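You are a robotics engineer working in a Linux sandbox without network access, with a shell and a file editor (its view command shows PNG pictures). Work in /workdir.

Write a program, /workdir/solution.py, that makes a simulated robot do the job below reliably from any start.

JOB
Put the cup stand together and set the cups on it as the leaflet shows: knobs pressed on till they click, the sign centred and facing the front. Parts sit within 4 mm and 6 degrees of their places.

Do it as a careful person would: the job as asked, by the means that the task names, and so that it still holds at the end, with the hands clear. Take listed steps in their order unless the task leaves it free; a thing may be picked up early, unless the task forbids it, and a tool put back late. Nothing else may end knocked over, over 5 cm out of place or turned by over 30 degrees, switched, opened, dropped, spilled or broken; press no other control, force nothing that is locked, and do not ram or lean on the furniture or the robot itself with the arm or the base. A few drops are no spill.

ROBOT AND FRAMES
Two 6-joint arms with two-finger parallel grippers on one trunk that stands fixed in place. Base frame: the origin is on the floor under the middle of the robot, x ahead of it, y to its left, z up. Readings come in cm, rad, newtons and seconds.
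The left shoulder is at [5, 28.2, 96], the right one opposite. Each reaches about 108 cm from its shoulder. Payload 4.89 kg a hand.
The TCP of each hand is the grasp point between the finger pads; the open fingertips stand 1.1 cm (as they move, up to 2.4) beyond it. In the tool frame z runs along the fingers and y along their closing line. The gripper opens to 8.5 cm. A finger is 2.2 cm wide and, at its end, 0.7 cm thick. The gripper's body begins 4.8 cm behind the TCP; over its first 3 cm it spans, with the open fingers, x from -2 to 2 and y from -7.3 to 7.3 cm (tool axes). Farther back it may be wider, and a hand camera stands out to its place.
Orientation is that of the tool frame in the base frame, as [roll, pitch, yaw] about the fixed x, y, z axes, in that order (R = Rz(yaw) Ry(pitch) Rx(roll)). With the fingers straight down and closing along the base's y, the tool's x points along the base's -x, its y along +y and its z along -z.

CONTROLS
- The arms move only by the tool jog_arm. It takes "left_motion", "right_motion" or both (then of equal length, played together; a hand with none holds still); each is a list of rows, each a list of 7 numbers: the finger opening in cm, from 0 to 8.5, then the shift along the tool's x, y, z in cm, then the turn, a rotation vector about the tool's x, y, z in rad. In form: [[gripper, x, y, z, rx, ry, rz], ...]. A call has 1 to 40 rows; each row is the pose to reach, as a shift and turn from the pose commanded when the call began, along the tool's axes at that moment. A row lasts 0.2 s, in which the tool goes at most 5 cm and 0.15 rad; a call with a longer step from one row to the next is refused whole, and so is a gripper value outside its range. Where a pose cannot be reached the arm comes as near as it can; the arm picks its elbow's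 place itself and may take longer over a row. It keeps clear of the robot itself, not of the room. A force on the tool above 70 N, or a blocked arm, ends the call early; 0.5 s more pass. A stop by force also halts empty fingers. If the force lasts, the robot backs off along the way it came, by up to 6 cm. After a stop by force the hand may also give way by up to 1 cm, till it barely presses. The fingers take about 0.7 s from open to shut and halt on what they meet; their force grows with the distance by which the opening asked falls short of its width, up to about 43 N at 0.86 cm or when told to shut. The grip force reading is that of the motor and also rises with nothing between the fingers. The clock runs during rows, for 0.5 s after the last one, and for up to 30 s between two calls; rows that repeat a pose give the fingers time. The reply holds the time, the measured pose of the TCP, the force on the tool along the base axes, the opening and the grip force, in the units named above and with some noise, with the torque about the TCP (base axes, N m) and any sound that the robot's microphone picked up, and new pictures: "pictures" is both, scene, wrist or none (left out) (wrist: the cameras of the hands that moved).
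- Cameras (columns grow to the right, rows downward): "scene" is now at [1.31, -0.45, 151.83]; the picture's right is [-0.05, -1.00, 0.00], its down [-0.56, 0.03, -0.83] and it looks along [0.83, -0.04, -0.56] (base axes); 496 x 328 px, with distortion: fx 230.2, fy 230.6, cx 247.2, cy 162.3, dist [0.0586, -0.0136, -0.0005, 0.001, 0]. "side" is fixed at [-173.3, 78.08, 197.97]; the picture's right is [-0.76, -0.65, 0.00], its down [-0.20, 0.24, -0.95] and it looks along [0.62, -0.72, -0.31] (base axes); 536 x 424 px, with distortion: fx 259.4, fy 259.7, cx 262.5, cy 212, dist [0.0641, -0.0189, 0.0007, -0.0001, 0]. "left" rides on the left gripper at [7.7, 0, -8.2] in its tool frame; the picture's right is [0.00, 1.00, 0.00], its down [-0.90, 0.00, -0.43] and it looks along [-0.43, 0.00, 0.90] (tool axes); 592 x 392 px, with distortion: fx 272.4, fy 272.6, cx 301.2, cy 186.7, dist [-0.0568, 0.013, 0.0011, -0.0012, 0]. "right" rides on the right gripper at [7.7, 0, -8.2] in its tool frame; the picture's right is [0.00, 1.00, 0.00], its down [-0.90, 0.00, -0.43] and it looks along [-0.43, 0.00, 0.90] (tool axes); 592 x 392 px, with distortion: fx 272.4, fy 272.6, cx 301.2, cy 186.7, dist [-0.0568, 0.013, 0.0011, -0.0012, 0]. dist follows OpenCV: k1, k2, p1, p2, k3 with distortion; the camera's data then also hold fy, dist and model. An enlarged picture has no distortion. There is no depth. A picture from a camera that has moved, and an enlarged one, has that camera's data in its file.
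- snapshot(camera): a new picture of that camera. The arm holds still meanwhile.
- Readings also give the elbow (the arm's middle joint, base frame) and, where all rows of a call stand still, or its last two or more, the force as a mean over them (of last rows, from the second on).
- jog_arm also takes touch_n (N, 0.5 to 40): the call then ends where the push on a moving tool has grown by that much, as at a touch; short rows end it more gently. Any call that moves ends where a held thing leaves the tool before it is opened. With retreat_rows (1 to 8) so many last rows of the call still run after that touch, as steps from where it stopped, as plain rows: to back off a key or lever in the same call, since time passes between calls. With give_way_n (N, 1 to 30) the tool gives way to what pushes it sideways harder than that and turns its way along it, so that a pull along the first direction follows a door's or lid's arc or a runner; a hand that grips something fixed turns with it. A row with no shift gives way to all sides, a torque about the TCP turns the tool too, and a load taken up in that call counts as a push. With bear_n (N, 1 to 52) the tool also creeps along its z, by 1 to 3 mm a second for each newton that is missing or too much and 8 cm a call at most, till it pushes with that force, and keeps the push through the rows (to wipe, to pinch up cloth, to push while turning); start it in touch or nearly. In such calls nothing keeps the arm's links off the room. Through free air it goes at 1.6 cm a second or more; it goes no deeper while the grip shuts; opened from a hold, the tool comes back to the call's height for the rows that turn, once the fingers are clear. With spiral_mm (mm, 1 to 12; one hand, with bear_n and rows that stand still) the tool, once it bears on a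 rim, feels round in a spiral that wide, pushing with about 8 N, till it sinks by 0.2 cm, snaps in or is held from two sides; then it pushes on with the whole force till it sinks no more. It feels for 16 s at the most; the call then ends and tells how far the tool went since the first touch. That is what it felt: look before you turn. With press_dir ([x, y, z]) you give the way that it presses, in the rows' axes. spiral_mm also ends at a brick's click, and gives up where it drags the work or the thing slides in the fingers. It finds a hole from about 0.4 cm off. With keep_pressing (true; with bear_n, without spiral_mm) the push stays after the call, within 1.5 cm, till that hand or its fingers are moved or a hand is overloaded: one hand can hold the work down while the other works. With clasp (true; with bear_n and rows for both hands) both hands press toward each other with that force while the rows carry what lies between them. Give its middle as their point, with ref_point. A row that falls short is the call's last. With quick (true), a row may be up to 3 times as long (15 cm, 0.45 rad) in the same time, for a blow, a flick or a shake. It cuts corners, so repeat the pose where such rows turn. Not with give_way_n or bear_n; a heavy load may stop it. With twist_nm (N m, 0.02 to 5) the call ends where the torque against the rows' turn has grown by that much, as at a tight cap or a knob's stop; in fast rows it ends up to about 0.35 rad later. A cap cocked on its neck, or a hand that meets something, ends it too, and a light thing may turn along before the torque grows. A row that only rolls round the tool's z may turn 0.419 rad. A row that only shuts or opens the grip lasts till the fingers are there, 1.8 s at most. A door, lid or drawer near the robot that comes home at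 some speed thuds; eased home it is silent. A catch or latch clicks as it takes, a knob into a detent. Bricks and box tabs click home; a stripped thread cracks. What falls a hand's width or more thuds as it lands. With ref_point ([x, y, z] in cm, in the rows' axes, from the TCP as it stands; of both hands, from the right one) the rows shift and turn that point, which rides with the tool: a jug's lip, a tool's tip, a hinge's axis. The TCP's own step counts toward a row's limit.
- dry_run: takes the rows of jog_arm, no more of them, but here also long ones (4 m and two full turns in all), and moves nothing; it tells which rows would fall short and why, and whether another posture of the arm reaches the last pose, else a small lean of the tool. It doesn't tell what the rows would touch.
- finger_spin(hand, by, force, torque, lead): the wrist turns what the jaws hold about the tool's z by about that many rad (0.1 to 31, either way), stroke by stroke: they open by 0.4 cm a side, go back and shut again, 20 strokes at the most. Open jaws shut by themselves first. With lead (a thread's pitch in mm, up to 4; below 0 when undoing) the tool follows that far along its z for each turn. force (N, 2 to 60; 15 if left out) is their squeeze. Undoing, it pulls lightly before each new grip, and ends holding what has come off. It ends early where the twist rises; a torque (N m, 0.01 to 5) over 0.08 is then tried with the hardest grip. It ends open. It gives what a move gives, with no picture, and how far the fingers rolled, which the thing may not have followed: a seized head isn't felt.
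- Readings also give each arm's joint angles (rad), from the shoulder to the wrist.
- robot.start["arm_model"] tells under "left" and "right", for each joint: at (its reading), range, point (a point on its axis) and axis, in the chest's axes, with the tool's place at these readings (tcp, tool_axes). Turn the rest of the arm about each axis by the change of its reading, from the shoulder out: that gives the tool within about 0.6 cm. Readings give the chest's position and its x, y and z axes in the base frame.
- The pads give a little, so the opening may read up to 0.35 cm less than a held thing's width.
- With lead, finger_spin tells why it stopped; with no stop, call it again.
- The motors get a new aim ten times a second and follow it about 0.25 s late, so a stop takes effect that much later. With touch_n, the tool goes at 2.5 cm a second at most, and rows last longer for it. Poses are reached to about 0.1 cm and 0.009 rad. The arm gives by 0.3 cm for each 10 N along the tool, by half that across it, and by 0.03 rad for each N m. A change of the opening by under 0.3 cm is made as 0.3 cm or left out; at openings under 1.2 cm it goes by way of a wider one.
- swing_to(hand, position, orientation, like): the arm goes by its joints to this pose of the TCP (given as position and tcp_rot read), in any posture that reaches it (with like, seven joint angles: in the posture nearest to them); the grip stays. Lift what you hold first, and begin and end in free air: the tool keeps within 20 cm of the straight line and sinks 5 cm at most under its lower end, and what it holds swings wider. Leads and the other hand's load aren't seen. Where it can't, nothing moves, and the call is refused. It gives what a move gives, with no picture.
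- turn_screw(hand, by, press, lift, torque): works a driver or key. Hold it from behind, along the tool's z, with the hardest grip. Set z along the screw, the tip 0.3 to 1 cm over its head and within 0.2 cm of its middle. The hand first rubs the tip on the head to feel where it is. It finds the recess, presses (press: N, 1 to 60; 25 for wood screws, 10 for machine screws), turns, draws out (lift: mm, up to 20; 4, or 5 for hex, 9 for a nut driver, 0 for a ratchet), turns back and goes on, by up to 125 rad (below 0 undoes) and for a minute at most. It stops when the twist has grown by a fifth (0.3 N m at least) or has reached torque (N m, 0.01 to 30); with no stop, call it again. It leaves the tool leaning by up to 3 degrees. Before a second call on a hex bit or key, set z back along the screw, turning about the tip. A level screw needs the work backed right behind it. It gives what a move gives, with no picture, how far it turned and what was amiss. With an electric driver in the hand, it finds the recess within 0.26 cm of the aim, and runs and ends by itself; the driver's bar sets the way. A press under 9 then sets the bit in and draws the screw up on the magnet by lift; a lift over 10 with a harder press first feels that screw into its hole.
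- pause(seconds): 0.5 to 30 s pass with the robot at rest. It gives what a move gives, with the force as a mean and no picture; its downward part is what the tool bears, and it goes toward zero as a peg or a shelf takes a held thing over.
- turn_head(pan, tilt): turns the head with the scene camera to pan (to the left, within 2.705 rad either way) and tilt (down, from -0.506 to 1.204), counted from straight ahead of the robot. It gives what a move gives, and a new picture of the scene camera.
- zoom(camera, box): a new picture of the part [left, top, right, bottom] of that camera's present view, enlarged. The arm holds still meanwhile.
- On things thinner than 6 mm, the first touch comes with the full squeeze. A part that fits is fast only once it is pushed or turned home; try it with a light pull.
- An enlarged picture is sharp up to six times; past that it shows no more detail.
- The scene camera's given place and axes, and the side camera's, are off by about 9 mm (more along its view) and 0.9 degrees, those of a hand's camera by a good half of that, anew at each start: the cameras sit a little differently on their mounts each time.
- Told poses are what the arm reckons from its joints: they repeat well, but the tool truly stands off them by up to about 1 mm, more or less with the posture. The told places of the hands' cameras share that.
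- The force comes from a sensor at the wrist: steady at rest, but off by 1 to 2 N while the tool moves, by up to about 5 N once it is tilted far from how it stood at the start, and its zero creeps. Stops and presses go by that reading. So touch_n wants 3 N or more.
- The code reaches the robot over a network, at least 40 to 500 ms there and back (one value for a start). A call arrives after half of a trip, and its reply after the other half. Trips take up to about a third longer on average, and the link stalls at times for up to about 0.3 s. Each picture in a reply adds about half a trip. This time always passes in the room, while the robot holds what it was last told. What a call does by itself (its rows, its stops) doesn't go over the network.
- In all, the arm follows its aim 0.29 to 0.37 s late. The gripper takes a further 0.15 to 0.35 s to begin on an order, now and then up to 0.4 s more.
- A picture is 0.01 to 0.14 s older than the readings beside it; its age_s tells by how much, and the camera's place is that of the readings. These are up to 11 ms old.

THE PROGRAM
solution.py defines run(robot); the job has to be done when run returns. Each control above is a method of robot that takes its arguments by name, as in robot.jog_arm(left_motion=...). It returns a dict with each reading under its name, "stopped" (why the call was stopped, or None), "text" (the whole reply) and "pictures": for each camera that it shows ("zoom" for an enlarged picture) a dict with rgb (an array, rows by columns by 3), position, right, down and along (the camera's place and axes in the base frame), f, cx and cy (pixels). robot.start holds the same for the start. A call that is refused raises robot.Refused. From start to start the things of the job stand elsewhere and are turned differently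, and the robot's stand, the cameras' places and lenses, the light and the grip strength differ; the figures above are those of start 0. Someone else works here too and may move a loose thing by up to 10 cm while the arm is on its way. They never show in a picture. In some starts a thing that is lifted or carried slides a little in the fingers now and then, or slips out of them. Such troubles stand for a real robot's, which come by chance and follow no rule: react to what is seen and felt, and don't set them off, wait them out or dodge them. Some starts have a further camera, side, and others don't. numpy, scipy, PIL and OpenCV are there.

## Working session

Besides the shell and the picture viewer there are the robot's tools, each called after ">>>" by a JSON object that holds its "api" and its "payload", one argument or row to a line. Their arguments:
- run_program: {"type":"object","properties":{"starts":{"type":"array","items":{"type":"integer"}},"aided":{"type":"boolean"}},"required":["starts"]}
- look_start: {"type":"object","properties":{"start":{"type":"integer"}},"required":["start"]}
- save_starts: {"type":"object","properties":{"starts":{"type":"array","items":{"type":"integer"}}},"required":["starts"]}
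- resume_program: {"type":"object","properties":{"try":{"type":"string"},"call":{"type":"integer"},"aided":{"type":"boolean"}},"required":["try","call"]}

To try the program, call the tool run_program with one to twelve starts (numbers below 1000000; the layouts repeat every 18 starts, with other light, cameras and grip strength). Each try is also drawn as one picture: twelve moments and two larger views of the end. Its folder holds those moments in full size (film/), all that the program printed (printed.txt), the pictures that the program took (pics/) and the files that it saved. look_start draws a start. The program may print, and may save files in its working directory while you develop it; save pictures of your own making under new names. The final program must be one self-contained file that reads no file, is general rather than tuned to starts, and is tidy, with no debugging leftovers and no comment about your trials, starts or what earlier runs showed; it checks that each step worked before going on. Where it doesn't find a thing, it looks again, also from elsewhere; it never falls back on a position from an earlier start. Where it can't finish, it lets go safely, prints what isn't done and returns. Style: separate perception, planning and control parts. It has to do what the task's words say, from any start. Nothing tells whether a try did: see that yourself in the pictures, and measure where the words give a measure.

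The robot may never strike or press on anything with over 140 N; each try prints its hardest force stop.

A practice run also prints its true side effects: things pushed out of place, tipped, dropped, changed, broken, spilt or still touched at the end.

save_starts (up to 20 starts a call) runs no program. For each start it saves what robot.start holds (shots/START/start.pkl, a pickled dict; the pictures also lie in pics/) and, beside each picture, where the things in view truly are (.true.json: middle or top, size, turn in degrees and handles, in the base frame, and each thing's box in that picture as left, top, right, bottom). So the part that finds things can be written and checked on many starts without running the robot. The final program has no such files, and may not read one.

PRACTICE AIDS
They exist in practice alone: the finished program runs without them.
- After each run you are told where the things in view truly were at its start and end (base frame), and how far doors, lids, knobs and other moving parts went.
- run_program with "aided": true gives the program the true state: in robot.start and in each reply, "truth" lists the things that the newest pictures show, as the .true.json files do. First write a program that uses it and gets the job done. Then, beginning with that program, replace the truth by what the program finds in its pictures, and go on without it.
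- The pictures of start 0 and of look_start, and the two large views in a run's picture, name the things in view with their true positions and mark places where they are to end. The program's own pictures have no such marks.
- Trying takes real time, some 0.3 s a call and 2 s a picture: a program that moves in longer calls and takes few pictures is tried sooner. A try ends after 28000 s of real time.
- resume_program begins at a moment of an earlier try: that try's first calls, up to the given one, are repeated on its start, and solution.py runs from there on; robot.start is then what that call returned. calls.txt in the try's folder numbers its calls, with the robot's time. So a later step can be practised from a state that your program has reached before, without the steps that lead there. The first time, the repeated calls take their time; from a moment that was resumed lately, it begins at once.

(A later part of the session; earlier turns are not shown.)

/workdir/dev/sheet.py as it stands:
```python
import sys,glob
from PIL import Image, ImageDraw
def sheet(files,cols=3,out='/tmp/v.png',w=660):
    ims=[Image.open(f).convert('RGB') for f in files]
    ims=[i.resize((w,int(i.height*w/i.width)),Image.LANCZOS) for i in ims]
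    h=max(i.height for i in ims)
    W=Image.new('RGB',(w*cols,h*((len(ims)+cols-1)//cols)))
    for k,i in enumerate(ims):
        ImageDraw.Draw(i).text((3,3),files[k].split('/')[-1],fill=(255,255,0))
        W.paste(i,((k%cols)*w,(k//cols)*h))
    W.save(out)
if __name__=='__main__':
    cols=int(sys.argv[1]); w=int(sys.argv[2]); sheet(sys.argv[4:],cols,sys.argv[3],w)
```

```bash
cd /workdir/dev; cat src/e_arm.py src/g_control.py; cat show.sh off.py
```

```text
# =============================================================================
# PLANNING
# =============================================================================

SLACK = 1.2
CLOSE, ROOMY = 0.7, 3.0


class Arm:
    """What an arm can reach and where its links then are."""

    def __init__(self, side):
        self.shoulder = SHOULDERS[side]
        self.outward = 1 if side == "left" else -1

    def chain(self, position, along):
        """The wrist, the way of its link, the normal of the arm's plane and the forearm's end."""
        wrist = position - HAND_LENGTH * along
        x, y, _ = np.moveaxis(wrist - self.shoulder, -1, 0)
        heading = np.arctan2(y, x) + self.outward * np.arcsin(WRIST_OFFSET / np.maximum(np.hypot(x, y), WRIST_OFFSET))
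        normal = np.stack([-np.sin(heading), np.cos(heading), 0 * heading], -1)
        link = unit(np.cross(along, normal))
        return wrist, link, normal, wrist - WRIST_LINK * link + self.outward * WRIST_OFFSET * normal

    def roll(self, poses):
        link = self.chain(poses[..., :3, 3], poses[..., :3, 2])[1]
        return np.arctan2(-(link * poses[..., :3, 1]).sum(-1), -(link * poses[..., :3, 0]).sum(-1))

    def stretch(self, position, along):
        return np.linalg.norm(self.chain(position, along)[3] - self.shoulder, axis=-1)

    def slack(self, poses):
        """How much farther the arm could stretch; far below zero where the wrist cannot turn so."""
        _, _, normal, end = self.chain(poses[..., :3, 3], poses[..., :3, 2])
        awry = (np.abs(self.roll(poses)) > ROLL_LIMIT) | (np.abs((normal * poses[..., :3, 2]).sum(-1)) > SIDEWAYS_LIMIT)
        return np.where(awry, -99.0, UPPER_ARM + FOREARM - np.linalg.norm(end - self.shoulder, axis=-1))

    def drawn_in(self, place, slack=SLACK):
        """The pose, brought toward the shoulder as far as is needed to reach it."""
        place = place.copy()
        for _ in range(4):
            over = self.stretch(place[:3, 3], place[:3, 2]) + slack - UPPER_ARM - FOREARM
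            place[:2, 3] += max(over, 0) * 1.05 * unit(self.shoulder[:2] - place[:2, 3])
        return place

    def links(self, place):
        """The wrist and the forearm as boxes."""
        wrist, link, normal, end = self.chain(place[:3, 3], place[:3, 2])
        way, span = unit(end - self.shoulder), min(norm(end - self.shoulder), UPPER_ARM + FOREARM)
        ahead = (UPPER_ARM ** 2 - FOREARM ** 2 + span ** 2) / (2 * span)
        elbow = self.shoulder + ahead * way + math.sqrt(max(UPPER_ARM ** 2 - ahead ** 2, 0)) * np.cross(way, normal)
        bend = wrist - WRIST_LINK * link

        def bar(a, b, across, radius):
            along = unit(b - a)
            frame = np.array([along, across, np.cross(along, across)]).T
            return Solid(pose((a + b) / 2, frame)[None], np.array([[norm(b - a) / 2 + radius + 1, radius, radius]]))

        return bar(bend, wrist, place[:3, 2], 4.0) + bar(end, bend, link, 4.0) + bar(elbow, end, normal, 4.0)

    def glide(self, start, goal, step=1.0):
        """Poses in small steps from one to the other, with the wrist rolling the way that is open."""
        ends = np.array([start, goal])
        rolls = self.roll(ends)
        swing = norm(start[:3, 2] - goal[:3, 2]) + abs(rolls[1] - rolls[0]) + apart(start, goal) / 50
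        count = max(1, math.ceil(max(norm(goal[:3, 3] - start[:3, 3]), swing / 0.034) / step))
        share = np.arange(1, count + 1)[:, None] / count
        position = start[:3, 3] + share * (goal[:3, 3] - start[:3, 3])
        along = unit(start[:3, 2] + share * (goal[:3, 2] - start[:3, 2]))
        link = self.chain(position, along)[1]
        roll = rolls[0] + share * (rolls[1] - rolls[0])
        x = -np.cos(roll) * link + np.sin(roll) * np.cross(along, link)
        poses = np.tile(np.eye(4), (count, 1, 1))
        poses[:, :3] = np.stack([x, np.cross(along, x), along, position], -1)
        return poses

    def clearance(self, place, body, obstacles):
        return (body.moved(place) + self.links(place)).gap(obstacles)

    def ascent(self, place, level):
        """Stops on the way up to a level: straight up as far as the arm reaches, and from there drawn in."""
        column = np.array([shift(z=z) @ place for z in np.linspace(0, level - place[2, 3], 12)])
        reached = np.cumprod(self.slack(column) > SLACK).sum()
        return [*column[reached - 1:reached][:len(column) - reached], self.drawn_in(column[-1])]

    def route(self, start, goal, body, obstacles, pace):
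        """A free way for the hand and its load, as poses a pace apart and closer where it is tight; or None."""
        least = min(CLOSE, *(self.clearance(end, body, obstacles) - 0.15 for end in (start, goal)))
        level = max(start[2, 3], goal[2, 3])
        for offset in ((0, 0), (0, 7), (0, -7), (-6, 0)):
            beside = shift(*offset) @ goal
            options = [[start, beside, goal]]
            for back, rise in itertools.product((0, 8, 18), (0, 3, 6, 10, 14, 19, 25)):
                up, down = self.ascent(start, level + rise), self.ascent(beside, level + rise)[::-1]
                detour = [shift(-back) @ up[-1], shift(-back) @ down[0]]
                options.append([start, *up, *detour, *down, beside, goal])
            best, best_cost = None, math.inf
            for stops in sorted(options, key=path_length):
                if path_length(stops) >= best_cost:
                    break
                rows, cost = self.walk(stops, body, obstacles, pace, least, best_cost)
                if cost < best_cost:
                    best, best_cost = rows, cost
            if best is not None:
                return best

    def walk(self, stops, body, obstacles, pace, least, budget):
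        """Paces out a path through the stops; its cost grows with its length and its tightness."""
        rows, cost = [], path_length(stops)
        gap = self.clearance(stops[0], body, obstacles)
        for start, goal in zip(stops, stops[1:]):
            if np.allclose(start, goal):
                continue
            poses, k = self.glide(start, goal), -1
            if self.slack(poses).min() < min(SLACK, *self.slack(np.array([stops[0], stops[-1]]))) - 0.4:
                return None, math.inf
            while k < len(poses) - 1:
                stride = int(np.clip(gap, 1, pace))
                k = min(k + stride, len(poses) - 1)
                gap = self.clearance(poses[k], body, obstacles)
                cost += 2 * stride * max(0.0, ROOMY - gap) ** 2
                if gap < least or cost >= budget:
                    return None, math.inf
                rows.append(poses[k])
        return rows, cost


def path_length(stops):
    return sum(norm(b[:3, 3] - a[:3, 3]) for a, b in zip(stops, stops[1:]))


# =============================================================================
# CONTROL
# =============================================================================

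TOUCH = 5.0
CREEP = 0.12
STILL = np.zeros(6)


class Setback(Exception):
    """A step did not work; it may be tried again after a new look."""


class Hand:
    """One arm with its gripper and its camera."""

    def __init__(self, robot, side):
        self.robot, self.side, self.arm = robot, side, Arm(side)
        self.lens = robot.start["pictures"][side]
        self.grip = WIDE
        self.mount, self.table_tint = np.eye(4), None
        self.load = self.hold = self.transfer = None
        self.sounds = ""
        self.read(robot.start)

    def read(self, reply):
        rotation = Rotation.from_euler("xyz", reply[f"{self.side}_tcp_rot"]).as_matrix()
        self.pose = pose(reply[f"{self.side}_position"], rotation)
        self.opening = reply[f"{self.side}_opening"]
        self.force, self.torque = (np.array(reply[f"{self.side}_wrist_{name}"]) for name in ("force", "torque"))
        self.stopped = reply.get("stopped")
        self.sounds += reply.get("heard") or ""
        if self.load:
            self.load.pose = self.pose @ self.hold

    def holds(self):
        """Whether the fingers stand as far apart as the part that they took is wide."""
        return abs(self.opening + 0.1 - self.transfer.grip.width) < 0.3

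    def pads(self):
        """The pose at which the pads touch what they hold."""
        return self.pose @ shift(z=fingertip(self.opening) - 0.6)

    def body(self):
        """The gripper and what it holds, in the tool's frame."""
        if self.load:
            return gripper(self.opening) + self.load.shape.solid.moved(self.hold)
        return gripper(self.opening) + fingers(self.grip)

    def jog(self, rows, **options):
        rows = [[float(self.grip), *map(float, row)] for row in rows]
        try:
            self.read(self.robot.jog_arm(**{f"{self.side}_motion": rows}, pictures="none", **options))
        except self.robot.Refused as refusal:
            raise Setback(f"a move was refused: {refusal}") from refusal
        return not self.stopped

    def follow(self, poses, **options):
        """Goes through the poses, one to a row.  False if something stopped it."""
        poses = list(poses) + [poses[-1]] * (not options)
        while poses:
            rows = []
            while poses and len(rows) < 40 and (not rows or norm(rows[-1][3:]) < 2.4):
                step = inverse(self.pose) @ poses.pop(0)
                rows.append(np.append(step[:3, 3], turn_vector(step[:3, :3])))
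            if not self.jog(rows, **options):
                return False
        return True

    def move(self, goal, step=2.0, **options):
        """Goes straight to the pose, so far in each row."""
        return self.follow(self.arm.glide(self.pose, goal, step), **options)

    def rise(self, height, step=1.0):
        return self.move(shift(z=height) @ self.pose, step)

    def settle(self, goal):
        """Goes to a pose near by, and makes up for what the foot of the load then lacks."""
        for _ in range(3):
            self.move(goal, 0.3)
            if apart(self.pose @ self.hold, goal @ self.hold) < 0.035:
                break

    def sink(self, depth):
        """Goes straight down so far.  False if it met something first."""
        return depth < 0.05 or self.move(shift(z=-depth) @ self.pose, CREEP, touch_n=TOUCH)

    def creep(self, depth):
        """The same in small steps, to stop at a push that is too light to turn the load between the pads."""
        force, torque = self.force, self.torque
        for _ in range(round(depth / CREEP)):
            self.rise(-CREEP)
            if self.force[2] - force[2] > 4 or abs((self.torque - torque) @ self.pose[:3, 1]) > 0.22:
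                return False
        return True

    def set_fingers(self, opening):
        self.grip = opening
        self.jog([STILL])

    def press(self, force, seconds=0.4, **options):
        """Bears straight down with that force."""
        down = [float(value) for value in -self.pose[2, :3]]
        self.jog([STILL] * round(seconds / 0.2), bear_n=force, press_dir=down, **options)

    def picture(self, points=None):
        """A new picture from this hand's camera, enlarged around the points if there are any."""
        box = None if points is None else zoom_box(self.lens, self.pose @ CAMERA, points)
        if box:
            data = self.robot.zoom(camera=self.side, box=box)["pictures"]["zoom"]
        else:
            data = self.robot.snapshot(camera=self.side)["pictures"][self.side]
        return Picture(data, self)
#!/bin/bash
# show.sh run from to : log lines between call numbers, without plain moves unless 4th arg
python - "$@" <<'PY'
import sys,re
r,a,b=sys.argv[1],int(sys.argv[2]),int(sys.argv[3]); n=0
for l in open(f'/workdir/runs/{r}/dev.log'):
    m=re.match(r' #(\d+)',l) or re.match(r'  f\d+_\w+ #(\d+)',l)
    if m: n=int(m.group(1))
    if a<=n<=b:
        if len(sys.argv)<5 and (l.startswith(" ~") or re.match(r' #\d+ t\d+ . n\d+ g[\d.]+  -> .*\] +$',l.rstrip('\n')) or l.startswith(('LIFT','LET_GO','  misfit [0. 0.]')) or (l.startswith('  gone?') and 'False' in l)): continue
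        print(re.sub(' +',' ',l.rstrip())[:170])
PY
"""offline helpers"""
import sys, glob, pickle, time, types
from PIL import Image
SRC=''.join(open(f).read() for f in sorted(glob.glob('/workdir/dev/src/*.py')))
exec(compile(SRC,'/tmp/all.py','exec')); open('/tmp/all.py','w').write(SRC)
np.set_printoptions(precision=2,suppress=True,linewidth=200)
def load_log(path):
    D=pickle.load(open(path,'rb')); hands={s:types.SimpleNamespace(side=s,mount=np.eye(4)) for s in('left','right')}
    pics=[]
    for d in D['log']:
        p=Picture(d['data'],hands[d['side']],fingers(d['opening']).grown(.3).moved(d['pose'])); p.tag=d['tag']; p.tool=d['pose']; pics.append(p)
    return D['truth'],hands,pics
def true_things(truth,z=73):
    out=[]
    for t in truth:
        for key,sh in (('stand base',BASE),('stepped',SIDE),('post',POST),('shelf',SHELF),('sipping cup',CUP),('cup sign',SIGN),('black knob',KNOB)):
            if key in t['name']:
                out.append(Thing(sh,upright(*t['centre'][:2],t['foot_top_z'][0],math.radians(t['yaw'])),t['name'].split()[0] if sh is CUP else ''))
    return out
def overlay(p,things,others=(),k=1.5):
    im=(255*np.clip(p.rgb*(110/p.rgb.mean())/255,0,1)**.8).astype(np.uint8); im=cv2.resize(im,None,fx=k,fy=k,interpolation=cv2.INTER_CUBIC)
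    if things:
        r=visible_edges(things,others,p,p.pose[:3,3])
        for u in p.pixels(r[:,MID]) if len(r) else []: cv2.circle(im,tuple(np.round(((u+.5)*k-.5)*16).astype(int)),20,(0,255,0),-1,cv2.LINE_AA,4)
    return im
def sheet(ims,cols,path='/tmp/s.png',w=None):
    w=w or ims[0].shape[1]; h=int(ims[0].shape[0]*w/ims[0].shape[1])
    ims=[cv2.resize(i,(w,h),interpolation=cv2.INTER_AREA) for i in ims]
    while len(ims)%cols: ims.append(ims[0]*0)
    Image.fromarray(np.vstack([np.hstack(ims[i:i+cols]) for i in range(0,len(ims),cols)])).save(path)
def six(T): return np.r_[T[:3,3],np.degrees(turn_vector(T[:3,:3]))]
def load_scenes():
    out={}; names={s.name:s for s in (BASE,SIDE,SHELF,KNOB,POST,SIGN,CUP,RACK,HOLDER)}
    for k,(table,leaf,things) in pickle.load(open('/workdir/dev/scenes.pkl','rb')).items():
        sc=Scene(73.); sc.bare=GRID[...,1]<46; sc.table=table; sc.leaflet=Thing(LEAFLET,leaf); sc.things=[Thing(names[n],P.copy(),c) for n,P,c in things]; sc.base=sc.things[0]; sc.centre=sc.base.pose[:2,3].copy()
        for t in sc.things:
            if t.shape is SIGN and t.pose[0,1]<0: t.pose=t.pose@upright(0,0,0,math.pi)
        out[k]=sc
    return out
ARMS=[types.SimpleNamespace(side=s,arm=Arm(s)) for s in('left','right')]
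import json
NAMES={s.name:s for s in (BASE,SIDE,SHELF,KNOB,POST,SIGN,CUP,RACK,HOLDER)}
def load_pic(path,mount,opening,side='left',tint=None):
    d=json.load(open(path[:-4]+'.json')); d['rgb']=np.asarray(Image.open(path).convert('RGB'))
    tool=rigid(pose(d['position'],np.array([d['right'],d['down'],d['along']]).T))@inverse(CAMERA)
    h=types.SimpleNamespace(side=side,mount=mount,table_tint=tint,pose=tool,opening=opening)
    p=Picture(d,h); p.tool=tool; return p
def load_state(path):
    D=pickle.load(open(path,'rb')); sc=Scene(D['height']); sc.table=D['table']; sc.centre=D['centre']; sc.bare=D.get('bare',np.ones(GRID.shape[:2],bool)); sc.leaflet=Thing(LEAFLET,D['leaflet'])
    sc.things=[Thing(NAMES[n],rigid(P),c) for n,P,c in D['things']]; sc.base=sc.things[D['base']]
    for s,k in zip(sc.seats,D['parts']): s.part=None if k is None else sc.things[k]
    return sc,D['hands']
def load_survey(run):
    hands={s:types.SimpleNamespace(side=s,mount=np.eye(4),table_tint=None) for s in('left','right')}; out=[]
    fs=[f for f in sorted(glob.glob(f'/workdir/runs/{run}/pics/*.png')) if '/000_' not in f]
    for f,side in zip(fs,'llrrllllrrrr'):
        p=load_pic(f,None,8.5); p.hand=hands['left' if side=='l' else 'right']; out.append(p)
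    return hands,out
import re,functools
@functools.cache
def pic_files(run):
    calls=[int(l.split()[0]) for l in open(f'/workdir/runs/{run}/calls.txt') if l.split()[-1] in('zoom','snapshot')]
    fs=[f for f in sorted(glob.glob(f'/workdir/runs/{run}/pics/*.png'),key=lambda f:int(f.split('/')[-1].split('_')[0])) if '/000_' not in f]
    return dict(zip(calls,fs))
def state_before(run,call):
    fs=[f for f in glob.glob(f'/workdir/runs/{run}/state_*.pkl') if int(f.split('_')[-1][:-4])<=call]
    return load_state(max(fs,key=lambda f:int(f.split('_')[-1][:-4])))
def pic_at(run,call):
    """the picture of that call, with the hand that moved last"""
    for l in open(f'/workdir/runs/{run}/dev.log'):
        m=re.match(r' #(\d+) t\d+ (.) n.* op ([\d.]+)',l)
        if m and int(m.group(1))<call: s,op=m.group(2),float(m.group(3))
    sc,hands=state_before(run,max(call,70)); k=int(s=='r')
    p=load_pic(pic_files(run)[call],hands[k][0],op,['left','right'][k],hands[k][1]); p.opening=op; return p
def held_cases(shape,runs):
    out=[]
    for run in runs:
        first=False
        for l in open(f'/workdir/runs/{run}/dev.log'):
            m=re.match(r'BRING (.*?) (left|right) cost \S+ grip \[(.*?)\] tilt (\S+)',l)
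            if m:
                name=m.group(1); pos=np.array(m.group(3).split(),float); first=name.endswith(shape.name)
                if first: g=min(grips(shape),key=lambda g:norm(g.pose[:3,3]-pos)+abs(math.acos(min(1,-g.pose[2,2]))-float(m.group(4)))); tilt=float(m.group(4))*np.sign(g.pose[0,2]+1e-9)
            m=re.match(r'  f\d+_held\w+ #(\d+)',l)
            if m and first: out.append((run,int(m.group(1)),name,g,tilt)); first=False
    return out
RUNS16=[f'016_start{k}' for k in (114,115,118,119,121,122,124)]
```

```bash
cd /workdir/dev; cat wrap.py; ./show.sh 021_start130 215 330 | head -90
```

```text
# ======== DEV ========
import os, time, pickle, traceback, sys
from PIL import Image
np.set_printoptions(precision=2, suppress=True, linewidth=200)
_LOG = open("dev.log", "w"); _N = [0, 0]; _JOB = []; _Q = [False]
def _log(*a): print(*a, file=_LOG, flush=True)
def _six(T): return np.r_[T[:3, 3], np.degrees(turn_vector(T[:3, :3]))]
class _Robot:
    def __init__(s, r): s._r = r; s.start = r.start; s.Refused = r.Refused
    def __getattr__(s, k):
        f = getattr(s._r, k)
        def g(*a, **kw):
            r = f(*a, **kw); _N[0] += 1
            if k == "jog_arm":
                side = "left" if "left_motion" in kw else "right"; m = kw[side + "_motion"]
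                o = {a: b for a, b in kw.items() if "motion" not in a and a not in ("pictures", "press_dir")}
                extra = {a: b for a, b in r.items() if not a.startswith(("left_", "right_", "chest", "head")) and a not in ("t", "text", "pictures", "stopped", "truth") and "joints allow" not in a and "stopped in" not in a}
                _log(f" {'~' if _Q[0] else '#'}{_N[0]} t{r['t']:.0f} {side[0]} n{len(m)} g{m[-1][0]:.1f}", o or "", "->", np.array(r[side + "_position"]), "op", r[side + "_opening"], "F", r[side + "_wrist_force"], "T", r[side + "_wrist_torque"], (r["stopped"] or "").split("; the commanded")[0].replace("the force on the tool changed by as much as was asked", "TOUCH"), extra or "")
            elif k not in ("zoom", "snapshot"): _log(f" #{_N[0]} {k}", kw, r.get("stopped"))
            return r
        return g
def _overlay(p, things, others):
    im = (255 * np.clip(p.rgb * (110 / p.rgb.mean()) / 255, 0, 1) ** .8).astype(np.uint8); k = 900 / im.shape[1]
    im = cv2.resize(im, None, fx=k, fy=k, interpolation=cv2.INTER_CUBIC)
    r = visible_edges(things, others, p, p.pose[:3, 3])
    for u in p.pixels(r[:, MID]) if len(r) else []:
        cv2.circle(im, tuple(int(v) for v in np.round(((u + .5) * k - .5) * 16)), 24, (0, 255, 0), -1, cv2.LINE_AA, 4)
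    return im
def _dump(things): return [(t.shape.name, t.pose.copy(), t.colour) for t in things]
_track, _fit, _last = track, fit, [None]
def fit(*a, **k):
    _last[0] = _fit(*a, **k); return _last[0]
def track(scene, things, pictures, spread, slack, pivot=None, guesses=()):
    before = things[0].pose.copy(); P = before if pivot is None else pivot.copy()
    ok = _track(scene, things, pictures, spread, slack, pivot, guesses); m = _last[0]; _N[1] += 1
    if guesses and ok: m = _fit(things, pictures, (.01,) * 3 + (.001,) * 3, .1, scene.others(*things))
    name = f"f{_N[1]:03d}_{things[0].shape.name.replace(' ', '')}"
    _log(f"  {name} #{_N[0]} sup {m.support:.2f}/{m.weakest:.2f} n {m.seen:.0f} d", _six(inverse(P) @ (things[0].pose @ inverse(before) if ok else m.motion) @ P), "OK" if ok else "BAD")
    shown = things if ok else [t.moved(m.motion) for t in things]
    Image.fromarray(_overlay(pictures[-1], shown, scene.others(*things))).save(name + ".jpg", quality=80)
    return ok
_tl = track_load
def track_load(scene, thing, pictures, pads):
    before = thing.pose.copy(); ok = _tl(scene, thing, pictures, pads); _N[1] += 1
    m = _fit([thing], pictures, (.01,) * 3 + (.001,) * 3, .1, scene.others(thing), pads)
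    name = f"f{_N[1]:03d}_held{thing.shape.name}"
    _log(f"  {name} #{_N[0]} sup {m.support:.2f}/{m.weakest:.2f} n {m.seen:.0f} d", _six(inverse(pads) @ thing.pose @ inverse(before) @ pads), "OK" if ok else "BAD")
    Image.fromarray(_overlay(pictures[-1], [thing], scene.others(thing))).save(name + ".jpg", quality=80)
    return ok
_lower = Job.lower
def _low(self, hand, home, depth):
    _Q[0] = True; a = hand.pose @ hand.hold; n = _N[0]
    try: h = _lower(self, hand, home, depth)
    finally: _Q[0] = False
    b = home @ hand.hold
    _log(f"  peck #{n}-{_N[0]} at", (a[:3, 3] - b[:3, 3]) @ self.scene.base.pose[:3, :3], f"h {h:.2f} end", ((hand.pose @ hand.hold)[:3, 3] - b[:3, 3]) @ self.scene.base.pose[:3, :3], "F", hand.force, f"Ty {hand.torque @ hand.pose[:3, 1]:.2f}", "T" if hand.stopped else "")
    return h
Job.lower = _low
def _trace(name):
    f = getattr(Job, name)
    def g(self, *a, **k):
        d = []
        for x in a:
            if isinstance(x, Transfer): d.append(f"{x.thing.name} {x.hand.side} cost {x.cost:.1f} grip {x.grip.pose[:3, 3]} tilt {math.acos(min(1, -x.grip.pose[2, 2])):.2f}")
            if isinstance(x, Seat): d.append(f"{x.name} {x.pose[:3, 3]}")
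            if isinstance(x, np.ndarray) and x.shape == (4, 4): d.append(str(x[:3, 3]))
        _log(name.upper(), *d)
        if name == "insert": home = self.aim(*a); place = self.scene.place_of(a[1]); hold = a[0].hold.copy(); n0 = _N[0]
        try:
            r = f(self, *a, **k)
            if name == "insert": _log("  SEATED", a[1].shape.name, a[0].side, r, _N[0] - n0, (a[0].pose[:3, 3] - home[:3, 3]) @ place[:3, :3], "toolx", (home[:3, 0] @ place[:3, :3]))
            if name == "insert" and not r: _SET.append(f"#{_N[0]} retry {a[1].name}")
        except Setback as e:
            if not hasattr(e, "told"):
                e.told = 1; _log("SETBACK", e); _SET.append(f"#{_N[0]} {e}"[:100])
                if len([s for s in _SET if "retry" not in s]) > _MAXSET: raise RuntimeError("too many setbacks")
            raise
        if name in ("fill", "survey", "look_again"): _save(self)
        if name in ("survey", "look_again"): _log("  things", len(self.scene.things), "missing", sorted({s.name for s in self.scene.seats if missing(self.scene, s)}), "empty", sum(not s.part for s in self.scene.seats))
        if name == "survey": _log("  base", _six(self.scene.base.pose), [_six(h.mount) for h in self.hands])
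        if name == "fill" and a[0].shape in (POST, SIGN): _log("  misfit", np.array(misfit(a[0].part, self.scene.place_of(a[0]))) * (1, 57.3) if a[0].part else None)
        return r
    setattr(Job, name, g)
_SET = []
def _save(job):
    sc = job.scene
    pickle.dump(dict(table=sc.table, bare=sc.bare, height=sc.height, centre=sc.centre, leaflet=sc.leaflet and sc.leaflet.pose, things=_dump(sc.things),
                     parts=[sc.things.index(s.part) if s.part else None for s in sc.seats], base=sc.things.index(sc.base),
                     hands=[(h.mount, h.table_tint, h.lens, h.grip) for h in job.hands], n=_N[0]), open(f"state_{_N[0]}.pkl", "wb"))
def _restore(job, path):
    D = pickle.load(open(path, "rb")); sc = job.scene = Scene(D["height"]); sc.table = D["table"]; sc.centre = D["centre"]; sc.bare = D["bare"]
    names = {s.name: s for s in (BASE, SIDE, SHELF, KNOB, POST, SIGN, CUP, RACK, HOLDER)}
    sc.leaflet = Thing(LEAFLET, D["leaflet"]); sc.things = [Thing(names[n], rigid(P), c) for n, P, c in D["things"]]; sc.base = sc.things[D["base"]]
    for s, k in zip(sc.seats, D["parts"]): s.part = None if k is None else sc.things[k]
    for h, (m, t, l, g) in zip(job.hands, D["hands"]): h.mount, h.table_tint, h.lens, h.grip = m, t, l, g
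    _N[0] = D["n"]
_RESUME = None; _MAXSET = 6
for _n in ("survey", "take", "lift", "set_aside", "place_base", "fill", "line_up", "insert", "put_down", "lay_down", "bring", "search", "sits_well", "look_again", "find_strays", "look_from_higher"):
    if hasattr(Job, _n): _trace(_n)
_init = Job.__init__
def _new(self, robot):
    if _RESUME: robot.start = dict(robot.start, pictures={"left": None, "right": None})
    _init(self, robot); _JOB.append(self)
    if _RESUME: _restore(self, _RESUME)
Job.__init__ = _new
_run = run
def run(robot):
    t0 = time.time()
    try: _run(_Robot(robot))
    except Exception:
        _log(traceback.format_exc()); print(traceback.format_exc()[-150:])
    sc = _JOB[0].scene
    print("calls", _N[0], "real", round(time.time() - t0), "setbacks", _SET)
    if sc and sc.things: pickle.dump((sc.table, sc.leaflet and sc.leaflet.pose, _dump(sc.things), [h.mount for h in _JOB[0].hands]), open("scene.pkl", "wb"))
_ident = identify
def identify(scene, thing, pictures):
    a = _six(thing.pose); r = _ident(scene, thing, pictures); _log("  identify", thing.name, a, "->", _six(thing.pose), r); return r
_face = face_shows
def face_shows(*a):
    r = _face(*a); _log("  face", r); return r
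_gone = is_gone
def is_gone(scene, thing, pictures):
    r = _gone(scene, thing, pictures); _log("  gone?", thing.name, thing.pose[:3, 3], f"{_last[0].support:.2f} {_last[0].seen:.0f}", r); return r
 f037_shelf #215 sup 0.23/0.19 n 82 d [-0.18 0.22 0. 0. 0. -2.64] BAD
SETBACK the shelf is not where it was
LAY_DOWN
LAY_DOWN
LOOK_AGAIN
 f038_base #224 sup 0.85/0.80 n 1763 d [ 0.02 -0.06 0. 0. 0. -0.27] OK
 f039_rack #224 sup 0.95/0.93 n 796 d [ 0.01 0.02 0. 0. 0. -0.06] OK
 f040_signholder #224 sup 0.66/0.60 n 478 d [-0.05 0.02 0. 0. 0. -0.07] OK
 f041_shelf #224 sup 0.74/0.72 n 350 d [ 0.02 0. 0. 0. 0. -0.09] OK
 f042_knob #224 sup 1.00/1.00 n 72 d [-0.04 -0.1 0. 0. 0. 0.03] OK
 f043_knob #224 sup 1.00/1.00 n 72 d [-0.09 -0.11 0. 0. 0. 0.62] OK
 f044_knob #224 sup 1.00/1.00 n 72 d [-0.14 -0.07 0. 0. 0. 0.25] OK
 f045_knob #224 sup 1.00/1.00 n 64 d [-0.07 -0.14 0. 0. 0. 0.94] OK
 f046_knob #224 sup 1.00/1.00 n 72 d [ 0.02 -0.13 0. 0. 0. -0.19] OK
 f047_knob #224 sup 1.00/1.00 n 72 d [-0.03 -0.13 0. 0. 0. 0.88] OK
 f048_cup #224 sup 0.94/0.91 n 170 d [ 0.05 -0.07 0. 0. 0. 2.28] OK
 f049_cup #224 sup 0.79/0.78 n 178 d [-0.02 0.01 0. 0. 0. 0.41] OK
 f050_cup #224 sup 0.91/0.80 n 122 d [-0.01 -0.03 0. 0. 0. 1.31] OK
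 f051_cup #224 sup 0.83/0.77 n 180 d [ 0.06 -0.18 0. 0. 0. -1.06] OK
 f052_cup #224 sup 0.76/0.75 n 177 d [-0. 0.02 0. 0. 0. 1. ] OK
 f053_cup #224 sup 0.78/0.74 n 145 d [-0.03 0.04 0. 0. 0. 2.14] OK
SEARCH
FIND_STRAYS shelf [ 0. -7.5 4.2]
 f054_shelf #231 sup 0.89/0.79 n 387 d [ 0.14 -0. -0.08 -1.58 -0.13 0.09] OK
 f055_shelf #231 sup 0.89/0.79 n 387 d [-0. -0. 0. -0. -0. 0.] OK
 identify shelf [84.33 19.27 73.16 0.94 0.22 4.07] -> [84.47 19.28 73.08 -0.64 0.04 4.16] True
 face 0.3455115556716919
 f056_sign #234 sup 1.00/1.00 n 110 d [-0.07 0.05 0. 0. 0. 0.05] OK
 things 23 missing [] empty 17
FILL shelf [ 0. -1.5 7.7]
BRING shelf left cost 0.8 grip [-2. 0. 2.22] tilt 0.00 shelf [ 0. -1.5 7.7]
TAKE shelf left cost 0.8 grip [-2. 0. 2.22] tilt 0.00
 #237 t600 l n6 g7.3 {'touch_n': 12.5} -> [82.46 19.08 79.87] op 7.36 F [-0.4, 0.6, -1.1] T [-0.11, -0.03, 0.01]
 f057_shelf #238 sup 0.99/0.93 n 84 d [ 0. 0.05 0. 0. 0. -0.03] OK
 #240 t604 l n7 g7.3 {'touch_n': 5.0} -> [82.47 19.22 75.3 ] op 7.36 F [-0.3, 0.1, -0.7] T [-0.04, -0.03, 0.03]
 #243 t613 l n35 g0.0 -> [80.37 14.82 92.45] op 0.12 F [-0.2, 0.9, -1.3] T [-0.14, 0.0, 0.02] stopped in row 14 (left hand): the held thing left the tool {'heard': 'thud'
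SETBACK stopped in row 14 (left hand): the held thing left the tool; the commanded pose is now the measured one
LAY_DOWN
LAY_DOWN
LOOK_AGAIN
 f058_base #255 sup 0.85/0.80 n 1762 d [0.01 0. 0. 0. 0. 0.01] OK
 f059_rack #255 sup 0.96/0.94 n 791 d [0.01 0.01 0. 0. 0. 0.02] OK
 f060_signholder #255 sup 0.64/0.55 n 476 d [-0.09 0.05 0. 0. 0. -0.01] OK
 f061_shelf #255 sup 0.76/0.72 n 352 d [-0.01 -0.02 0. 0. 0. 0.02] OK
 f062_knob #255 sup 1.00/1.00 n 72 d [-0.01 0.01 0. 0. 0. -1. ] OK
 f063_knob #255 sup 1.00/1.00 n 72 d [-0.01 -0.01 0. 0. 0. 0.68] OK
 f064_knob #255 sup 1.00/1.00 n 72 d [-0.01 -0. 0. 0. 0. 1.36] OK
 f065_knob #255 sup 1.00/1.00 n 63 d [-0.01 -0. 0. 0. 0. -0.03] OK
 f066_knob #255 sup 1.00/1.00 n 72 d [-0. -0. 0. 0. 0. 0.71] OK
 f067_knob #255 sup 0.32/0.25 n 72 d [-0.11 0.01 0. 0. 0. -0.06] BAD
 gone? knob [71.46 24.27 73.04] 0.33 72 True
 f068_cup #255 sup 0.95/0.93 n 169 d [-0.02 0.03 0. 0. 0. -3.41] OK
 f069_cup #255 sup 0.79/0.78 n 175 d [ 0.01 -0.01 0. 0. 0. -3.63] OK
 f070_cup #255 sup 0.92/0.84 n 121 d [0.01 0.06 0. 0. 0. 0.87] OK
 f071_cup #255 sup 0.85/0.83 n 183 d [-0.05 0.01 0. 0. 0. -1.26] OK
 f072_cup #255 sup 0.71/0.70 n 181 d [-0.06 0.02 0. 0. 0. 2.36] OK
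 f073_cup #255 sup 0.78/0.76 n 145 d [ 0. -0.02 0. 0. 0. -0.84] OK
SEARCH
FIND_STRAYS shelf [ 0. -7.5 4.2]
 f074_shelf #262 sup 0.85/0.75 n 255 d [ 0.1 0.11 1.15 178.35 0.12 0.01] OK
 f075_shelf #262 sup 0.85/0.74 n 255 d [ 0. -0. -0. -0.01 -0. -0. ] OK
 identify shelf [83.53 20.06 73.15 0.6 0.05 -9.56] -> [ 83.64 20.14 74.3 178.33 -14.8 -0.28] True
FIND_STRAYS knob [-10. 4.5 12.4]
 f076_knob #268 sup 0.88/0.76 n 72 d [0.04 0.08 0. 0.54 1.79 2.12] OK
 f077_knob #268 sup 0.89/0.79 n 72 d [-0. -0. -0. -0.24 0.17 -0.85] OK
 identify knob [71.82 27.11 73.01 -0.21 -3.5 -0.12] -> [71.86 27.19 73.01 0.04 -1.53 1.16] True
 face 0.3802216053009033
 f078_sign #271 sup 1.00/1.00 n 110 d [-0.06 0.02 0. 0. 0. 0.01] OK
 things 23 missing [] empty 17
FILL shelf [ 0. -1.5 7.7]
BRING shelf left cost 0.8 grip [-2. 0. 2.22] tilt 0.00 shelf [ 0. -1.5 7.7]
TAKE shelf left cost 0.8 grip [-2. 0. 2.22] tilt 0.00
 #274 t705 l n5 g7.3 {'touch_n': 12.5} -> [85.45 29.88 79.75] op 7.36 F [-0.4, 0.5, -0.4] T [-0.1, -0.05, 0.03]
 f079_shelf #275 sup 1.00/1.00 n 83 d [ 0.06 0.07 0. 0. 0. -0.01] OK
 #277 t709 l n7 g7.3 {'touch_n': 5.0} -> [85.52 29.85 75.24] op 7.36 F [-0.4, 1.0, -0.2] T [-0.17, -0.05, 0.04]
 #281 t726 l n4 g0.0 {'touch_n': 12.5} -> [72.89 -0.99 86.47] op 5.6 F [-0.4, 0.0, -1.4] T [-0.01, -0.06, 0.03]
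LINE_UP shelf [ 0. -1.5 7.7]
 f080_heldshelf #282 sup 0.77/0.59 n 48 d [-0.16 0.01 0.13 -0.04 4.42 -0.09] OK
 f081_base #282 sup 0.80/0.74 n 108 d [-0. 0.04 0. 0. 0. 0.03] OK
 f082_heldshelf #284 sup 0.80/0.64 n 49 d [ 0.01 -0.01 0.01 -0.02 -0.03 -0.01] OK
 f083_base #284 sup 0.86/0.79 n 96 d [-0.02 -0.02 0. 0. 0. -0.03] OK
INSERT shelf [ 0. -1.5 7.7]
 #288 t743 l n40 g0.0 {'touch_n': 5.0} -> [72.82 -0.69 83.08] op 5.6 F [-0.2, 0.4, 0.5] T [-0.04, -0.09, 0.04] stopped in row 33 (left hand): TOUCH
 SEATED shelf left True 1 [-0.02 -0.01 -0.01] toolx [-1. 0. -0.08]
SITS_WELL shelf [ 0. -1.5 7.7]
 f084_base #292 sup 0.85/0.82 n 312 d [ 0.02 -0.03 0. 0. 0. 0.02] OK
 f085_shelf #292 sup 1.00/1.00 n 113 d [-0.05 -0. 0.01 1.21 -0.21 0.03] OK
FILL shelf [ 0. 4.5 11.2]
SETBACK the shelf cannot be brought to its seat
LAY_DOWN
```

```bash
cd /workdir/runs/021_start130; ls | head -30 | tr '\n' ' '; ls film; cat printed.txt | tail -5; python ../../dev/sheet.py 2 800 /tmp/s.png f054_shelf.jpg f074_shelf.jpg f075_shelf.jpg f061_shelf.jpg
```

```text
calls.txt dev.log f001_sign.jpg f002_knob.jpg f003_heldknob.jpg f004_knob.jpg f005_knob.jpg f006_heldknob.jpg f007_knob.jpg f008_knob.jpg f009_heldknob.jpg f010_knob.jpg f011_knob.jpg f012_heldknob.jpg f013_knob.jpg f014_knob.jpg f015_heldknob.jpg f016_knob.jpg f017_knob.jpg f018_heldknob.jpg f019_knob.jpg f020_base.jpg f021_base.jpg f022_side.jpg f023_heldside.jpg f024_base.jpg f025_base.jpg f026_side.jpg f027_side.jpg f028_heldside.jpg 00_0s.png
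01_29s.png
02_71s.png
03_139s.png
04_176s.png
05_224s.png
06_300s.png
07_376s.png
08_467s.png
09_600s.png
10_785s.png
11_979s.png
 many setbacks")
                                                             ^^^^^^^^^^^^^^^^^^^^^^^^^^^^^^^^^^^^^^^
RuntimeError: too many setbacks

calls 339 real 1680 setbacks ['#215 the shelf is not where it was', '#243 stopped in row 14 (left hand): the held thing left the tool; the commanded pose is now the meas', '#292 the shelf cannot be brought to its seat', '#303 the shelf cannot be brought to its seat', '#315 the shelf cannot be brought to its seat', '#327 the shelf cannot be brought to its seat', '#339 the shelf cannot be brought to its seat']
```

View /tmp/s.png

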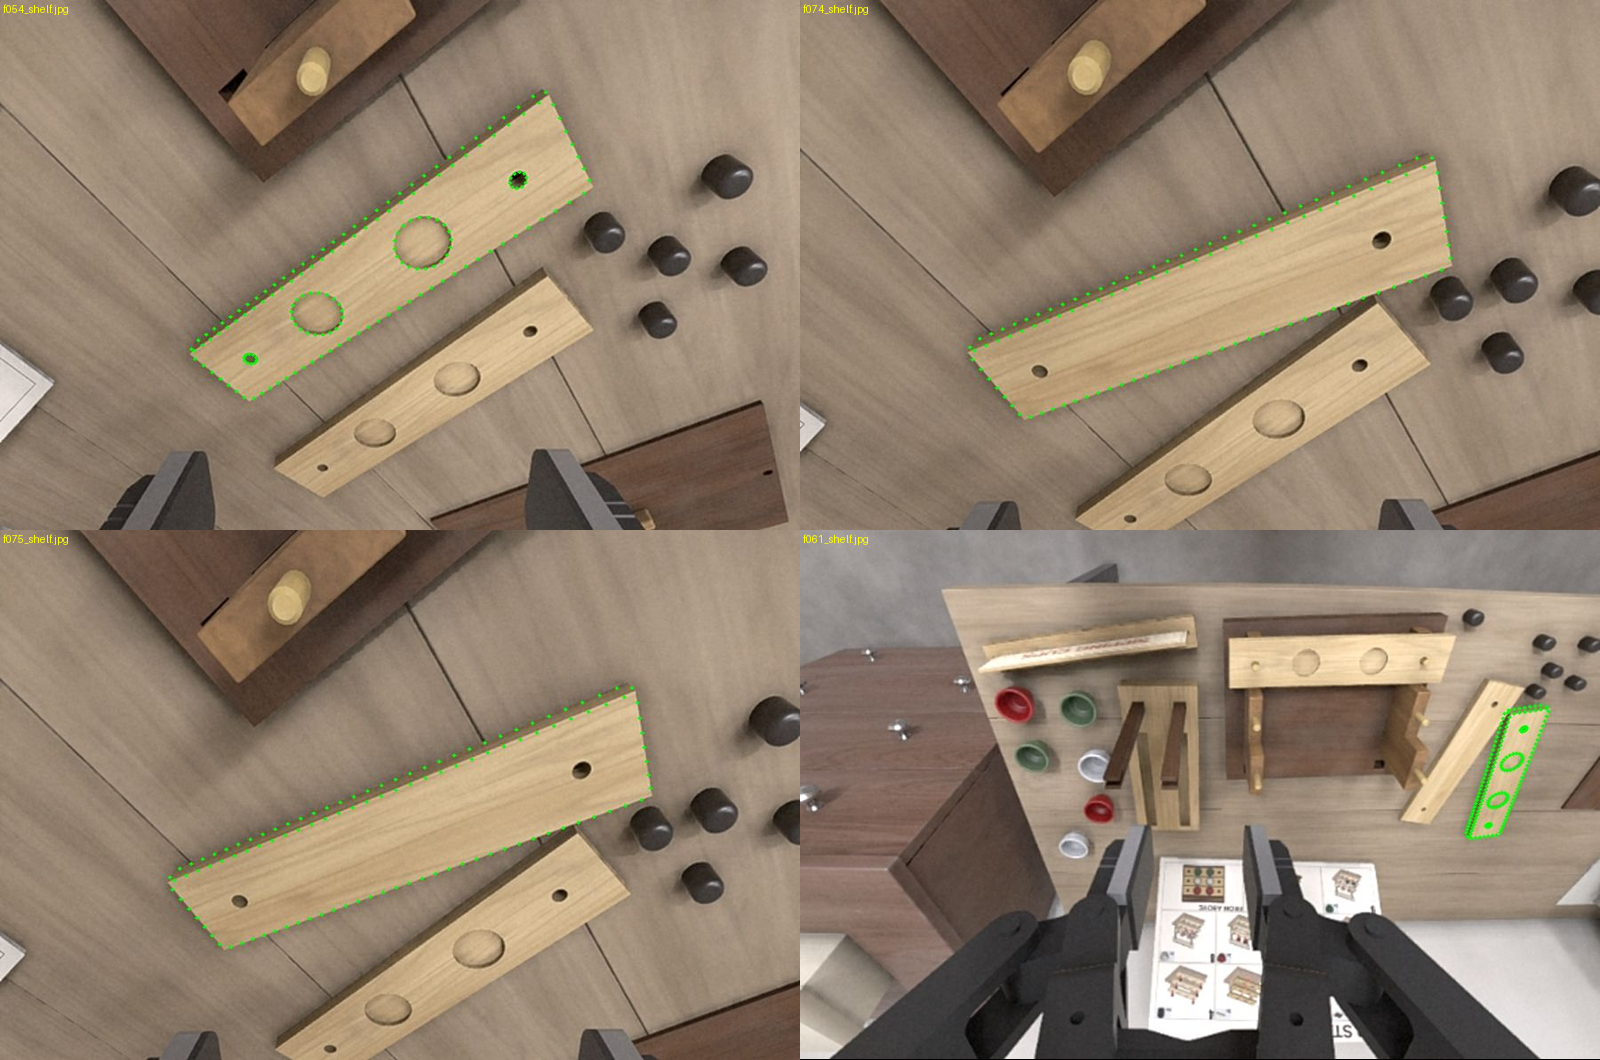

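```bash
cd /workdir/runs; grep -H -B12 "the held thing left the tool {" 0[12]*/dev.log | grep -E "TAKE|left the tool \{" | sed -E 's/ +/ /g; s/ op .*stopped in/ /; s/cost.*grip//' | cut -c1-150 | tail -50
```

```text
020_start115/dev.log-TAKE shelf left  [2. 0. 2.22] tilt 0.00
020_start115/dev.log: #230 t565 l n37 g0.0 -> [84.42 21.28 91.54]  row 7 (left hand): the held thing left the tool {'heard': 'thud'}
021_start130/dev.log-TAKE shelf left  [-2. 0. 2.22] tilt 0.00
021_start130/dev.log: #243 t613 l n35 g0.0 -> [80.37 14.82 92.45]  row 14 (left hand): the held thing left the tool {'heard': 'thud'}
021_start143/dev.log-TAKE post right  [-0. 0.09 17.09] tilt 0.15
021_start143/dev.log: #355 t939 r n20 g0.0 -> [ 82.73 -18.26 108.19]  row 16 (right hand): the held thing left the tool {'heard': 'thud'}
```

```bash
cd /workdir/dev; ./show.sh 021_start143 345 385 | grep -v -E "_knob|_cup" | head -50; ./show.sh 021_start142 0 130 | grep -v -E "_cup|held" | head -60
```

```text
 f058_base #347 sup 0.88/0.81 n 414 d [ 0.03 -0. 0. 0. 0. 0.09] OK
 f059_post #347 sup 0.96/0.93 n 139 d [ 0.01 0.08 -0.05 -0.03 0. 0.62] OK
 misfit [0.1 0.62]
FILL post [10. 9.7 0.4]
BRING post right cost 4.3 grip [-0. 0.09 17.09] tilt 0.15 post [10. 9.7 0.4]
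TAKE post right cost 4.3 grip [-0. 0.09 17.09] tilt 0.15
 f060_post #350 sup 0.97/0.96 n 79 d [-0.05 -0.06 0. 0. 0. -0.49] OK
 #352 t931 r n6 g3.3 {'touch_n': 5.0} -> [ 73.28 -27.92 90.65] op 3.23 F [0.6, 0.4, -0.1] T [-0.01, 0.07, 0.0]
 #355 t939 r n20 g0.0 -> [ 82.73 -18.26 108.19] op 0.0 F [0.2, 1.0, -0.3] T [-0.08, -0.01, -0.01] stopped in row 16 (right hand): the held thing left the tool {'heard': '
SETBACK stopped in row 16 (right hand): the held thing left the tool; the commanded pose is now the measured one
LAY_DOWN
LAY_DOWN
LOOK_AGAIN
 f061_base #368 sup 0.93/0.89 n 2642 d [ 0. -0.02 0. 0. 0. -0.09] OK
 f062_rack #368 sup 0.97/0.89 n 294 d [-0.01 0.08 0. 0. 0. -0.01] OK
 f063_signholder #368 sup 0.72/0.62 n 468 d [0. 0.01 0. 0. 0. 0.07] OK
SEARCH
FIND_STRAYS post [-10. 9.7 0.4]
 f070_post #375 sup 0.59/0.47 n 276 d [ 0.31 -1.56 0.2 0.09 0.58 39.27] OK
 f071_post #375 sup 0.59/0.41 n 265 d [-0.04 -0.05 0.01 -0.11 -0.09 6.76] OK
 identify post [ 92.1 44.95 73.97 -65.59 76.18 73.75] -> [ 93.68 45.13 73.44 -34.71 108.08 104.83] False
 f072_post #381 sup 0.56/0.47 n 272 d [ 0.27 -0.69 19.1 177.03 29.16 -0.18] OK
 f073_post #381 sup 0.55/0.48 n 272 d [-0.01 0.01 0. 0.01 0.01 -0.45] OK
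 identify post [65.38 45.77 73.89 70.54 69.13 70.06] -> [ 84.47 46.09 73.03 -53.98 -77.89 54.07] False
SURVEY
SEARCH
 face 0.32091236114501953
 f001_sign #34 sup 0.96/0.91 n 110 d [-0.09 0.04 0. 0. 0. -0.22] OK
 things 23 missing [] empty 20
 base [ 93.13 -7.84 72.97 0. 0. -78.74] [array([-0.34, -0. , 0.54, 0.7 , 0.43, -0.63]), array([-0.08, 0.19, 0.62, -0.24, 0.1 , -0.1 ])]
FILL side [-10. -1.5 1.2]
PLACE_BASE
SET_ASIDE knob right cost 0.1 grip [0. 0. 2.64] tilt 0.00
TAKE knob right cost 0.1 grip [0. 0. 2.64] tilt 0.00
 #36 t124 r n10 g3.5 {'touch_n': 12.5} -> [67.69 4.89 80.21] op 3.49 F [-0.1, 0.0, 0.2] T [0.0, -0.03, -0.01]
 f002_knob #37 sup 1.00/1.00 n 24 d [ 0.02 -0.05 0. 0. 0. 2.21] OK
 #39 t128 r n6 g3.5 {'touch_n': 5.0} -> [67.61 4.97 75.64] op 3.49 F [-0.1, 0.6, 0.2] T [-0.1, -0.02, 0.01]
PUT_DOWN [69.6 9.2 72.97]
 #43 t135 r n1 g0.0 {'touch_n': 12.5} -> [69.64 9.19 76.92] op 1.76 F [-0.1, 0.9, 0.3] T [-0.16, -0.03, 0.01]
 #48 t143 r n15 g0.0 {'touch_n': 5.0} -> [69.63 9.21 75.64] op 1.76 F [0.3, 0.5, 0.6] T [-0.07, 0.01, 0.01] stopped in row 15 (right hand): TOUCH
 f004_knob #51 sup 1.00/1.00 n 24 d [ 0.07 -0.02 0. 0. 0. -1.55] OK
SET_ASIDE knob left cost 0.1 grip [0. 0. 2.64] tilt 0.00
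TAKE knob left cost 0.1 grip [0. 0. 2.64] tilt 0.00
 #54 t165 l n7 g3.5 {'touch_n': 12.5} -> [67.6 -4.99 80.1 ] op 3.56 F [0.1, 0.7, 0.3] T [-0.11, 0.01, 0.02]
 f005_knob #55 sup 1.00/1.00 n 24 d [ 0.01 0.05 0. 0. 0. -1.5 ] OK
 #57 t169 l n6 g3.5 {'touch_n': 5.0} -> [67.68 -5.03 75.64] op 3.56 F [0.0, 0.3, 0.6] T [-0.05, 0.0, 0.01]
PUT_DOWN [69.6 17.2 72.97]
 #61 t179 l n3 g0.0 {'touch_n': 12.5} -> [69.54 17.16 76.9 ] op 1.76 F [-0.4, 0.4, 0.2] T [-0.05, -0.04, 0.03]
 #66 t186 l n15 g0.0 {'touch_n': 5.0} -> [69.62 17.2 75.63] op 1.76 F [-0.1, 0.7, 0.9] T [-0.11, -0.02, 0.03] stopped in row 13 (left hand): TOUCH
 f007_knob #69 sup 1.00/1.00 n 24 d [ 0.02 -0.02 0. 0. 0. -2.87] OK
SET_ASIDE knob right cost 0.1 grip [0. 0. 2.64] tilt 0.00
TAKE knob right cost 0.1 grip [0. 0. 2.64] tilt 0.00
 #72 t205 r n5 g3.5 {'touch_n': 12.5} -> [ 70.9 -19.11 80.08] op 3.51 F [-0.5, 0.8, 0.3] T [-0.12, -0.09, 0.0]
 f008_knob #73 sup 1.00/1.00 n 24 d [-0.03 -0. 0. 0. 0. -2.95] OK
 #75 t209 r n6 g3.5 {'touch_n': 5.0} -> [ 70.88 -19.12 75.62] op 3.51 F [0.1, 0.7, 0.6] T [-0.11, 0.0, -0.01]
PUT_DOWN [ 74.8 -48.8 72.97]
 #79 t225 r n8 g0.0 {'touch_n': 12.5} -> [ 74.8 -48.64 76.96] op 1.76 F [-0.2, 0.7, 0.2] T [-0.11, -0.05, 0.0]
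 #84 t233 r n15 g0.0 {'touch_n': 5.0} -> [ 74.86 -48.78 75.63] op 1.76 F [-0.7, 0.8, 1.2] T [-0.13, -0.12, 0.01] stopped in row 14 (right hand): TOUCH
 f010_knob #87 sup 1.00/1.00 n 24 d [0.06 0.06 0. 0. 0. 0.6 ] OK
SET_ASIDE knob left cost 0.1 grip [0. 0. 2.64] tilt 0.00
TAKE knob left cost 0.1 grip [0. 0. 2.64] tilt 0.00
 #90 t253 l n6 g3.5 {'touch_n': 12.5} -> [73.95 4.23 80.16] op 3.51 F [-0.5, 0.9, 0.1] T [-0.12, -0.06, 0.01]
 f011_knob #91 sup 1.00/1.00 n 24 d [ 0.07 0.04 0. 0. 0. -2.57] OK
 #93 t257 l n6 g3.5 {'touch_n': 5.0} -> [73.98 4.16 75.62] op 3.51 F [-0.2, 0.7, 0.2] T [-0.1, -0.03, 0.01]
PUT_DOWN [68.8 25.2 72.97]
 #97 t267 l n3 g0.0 {'touch_n': 12.5} -> [68.82 25.17 76.92] op 1.81 F [-0.3, 0.8, 0.3] T [-0.12, -0.03, 0.02]
 #100 t272 l n15 g0.0 {'touch_n': 5.0} -> [68.8 25.16 75.62] op 1.81 F [-0.4, 0.2, 1.2] T [-0.05, -0.05, 0.02] stopped in row 15 (left hand): TOUCH
 f013_knob #103 sup 1.00/1.00 n 24 d [ 0.01 -0.05 0. 0. 0. -3.85] OK
SET_ASIDE knob left cost 0.4 grip [0. 0. 2.64] tilt 0.00
TAKE knob left cost 0.4 grip [0. 0. 2.64] tilt 0.00
 f014_knob #105 sup 1.00/1.00 n 24 d [ 0.05 0.04 0. 0. 0. -1.97] OK
 #107 t286 l n7 g3.5 {'touch_n': 5.0} -> [74.33 -5.39 75.63] op 3.51 F [0.0, 0.7, 0.3] T [-0.11, 0.0, 0.01]
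PUT_DOWN [70.4 35.2 72.97]
 #111 t298 l n3 g0.0 {'touch_n': 12.5} -> [70.45 35.2 76.91] op 1.76 F [-0.7, 0.6, 0.5] T [-0.09, -0.09, 0.01]
 #114 t303 l n15 g0.0 {'touch_n': 5.0} -> [70.45 35.2 75.62] op 1.76 F [-0.1, 0.4, 1.1] T [-0.09, -0.04, 0.02] stopped in row 15 (left hand): TOUCH
 f016_knob #117 sup 1.00/1.00 n 24 d [ 0.02 -0.04 0. 0. 0. -1.81] OK
SETBACK there is no room to set a knob aside
LAY_DOWN
LAY_DOWN
LOOK_AGAIN
 f017_base #126 sup 0.99/0.97 n 988 d [-0.01 -0.01 0. 0. 0. 0.03] OK
 f018_rack #126 sup 0.85/0.84 n 1142 d [-0.06 0.03 0. 0. 0. 0.3 ] OK
 f019_signholder #126 sup 0.70/0.57 n 433 d [ 0.06 -0.01 0. 0. 0. 0.11] OK
 f020_shelf #126 sup 0.75/0.71 n 376 d [ 0.01 -0. 0. 0. 0. -0. ] OK
```

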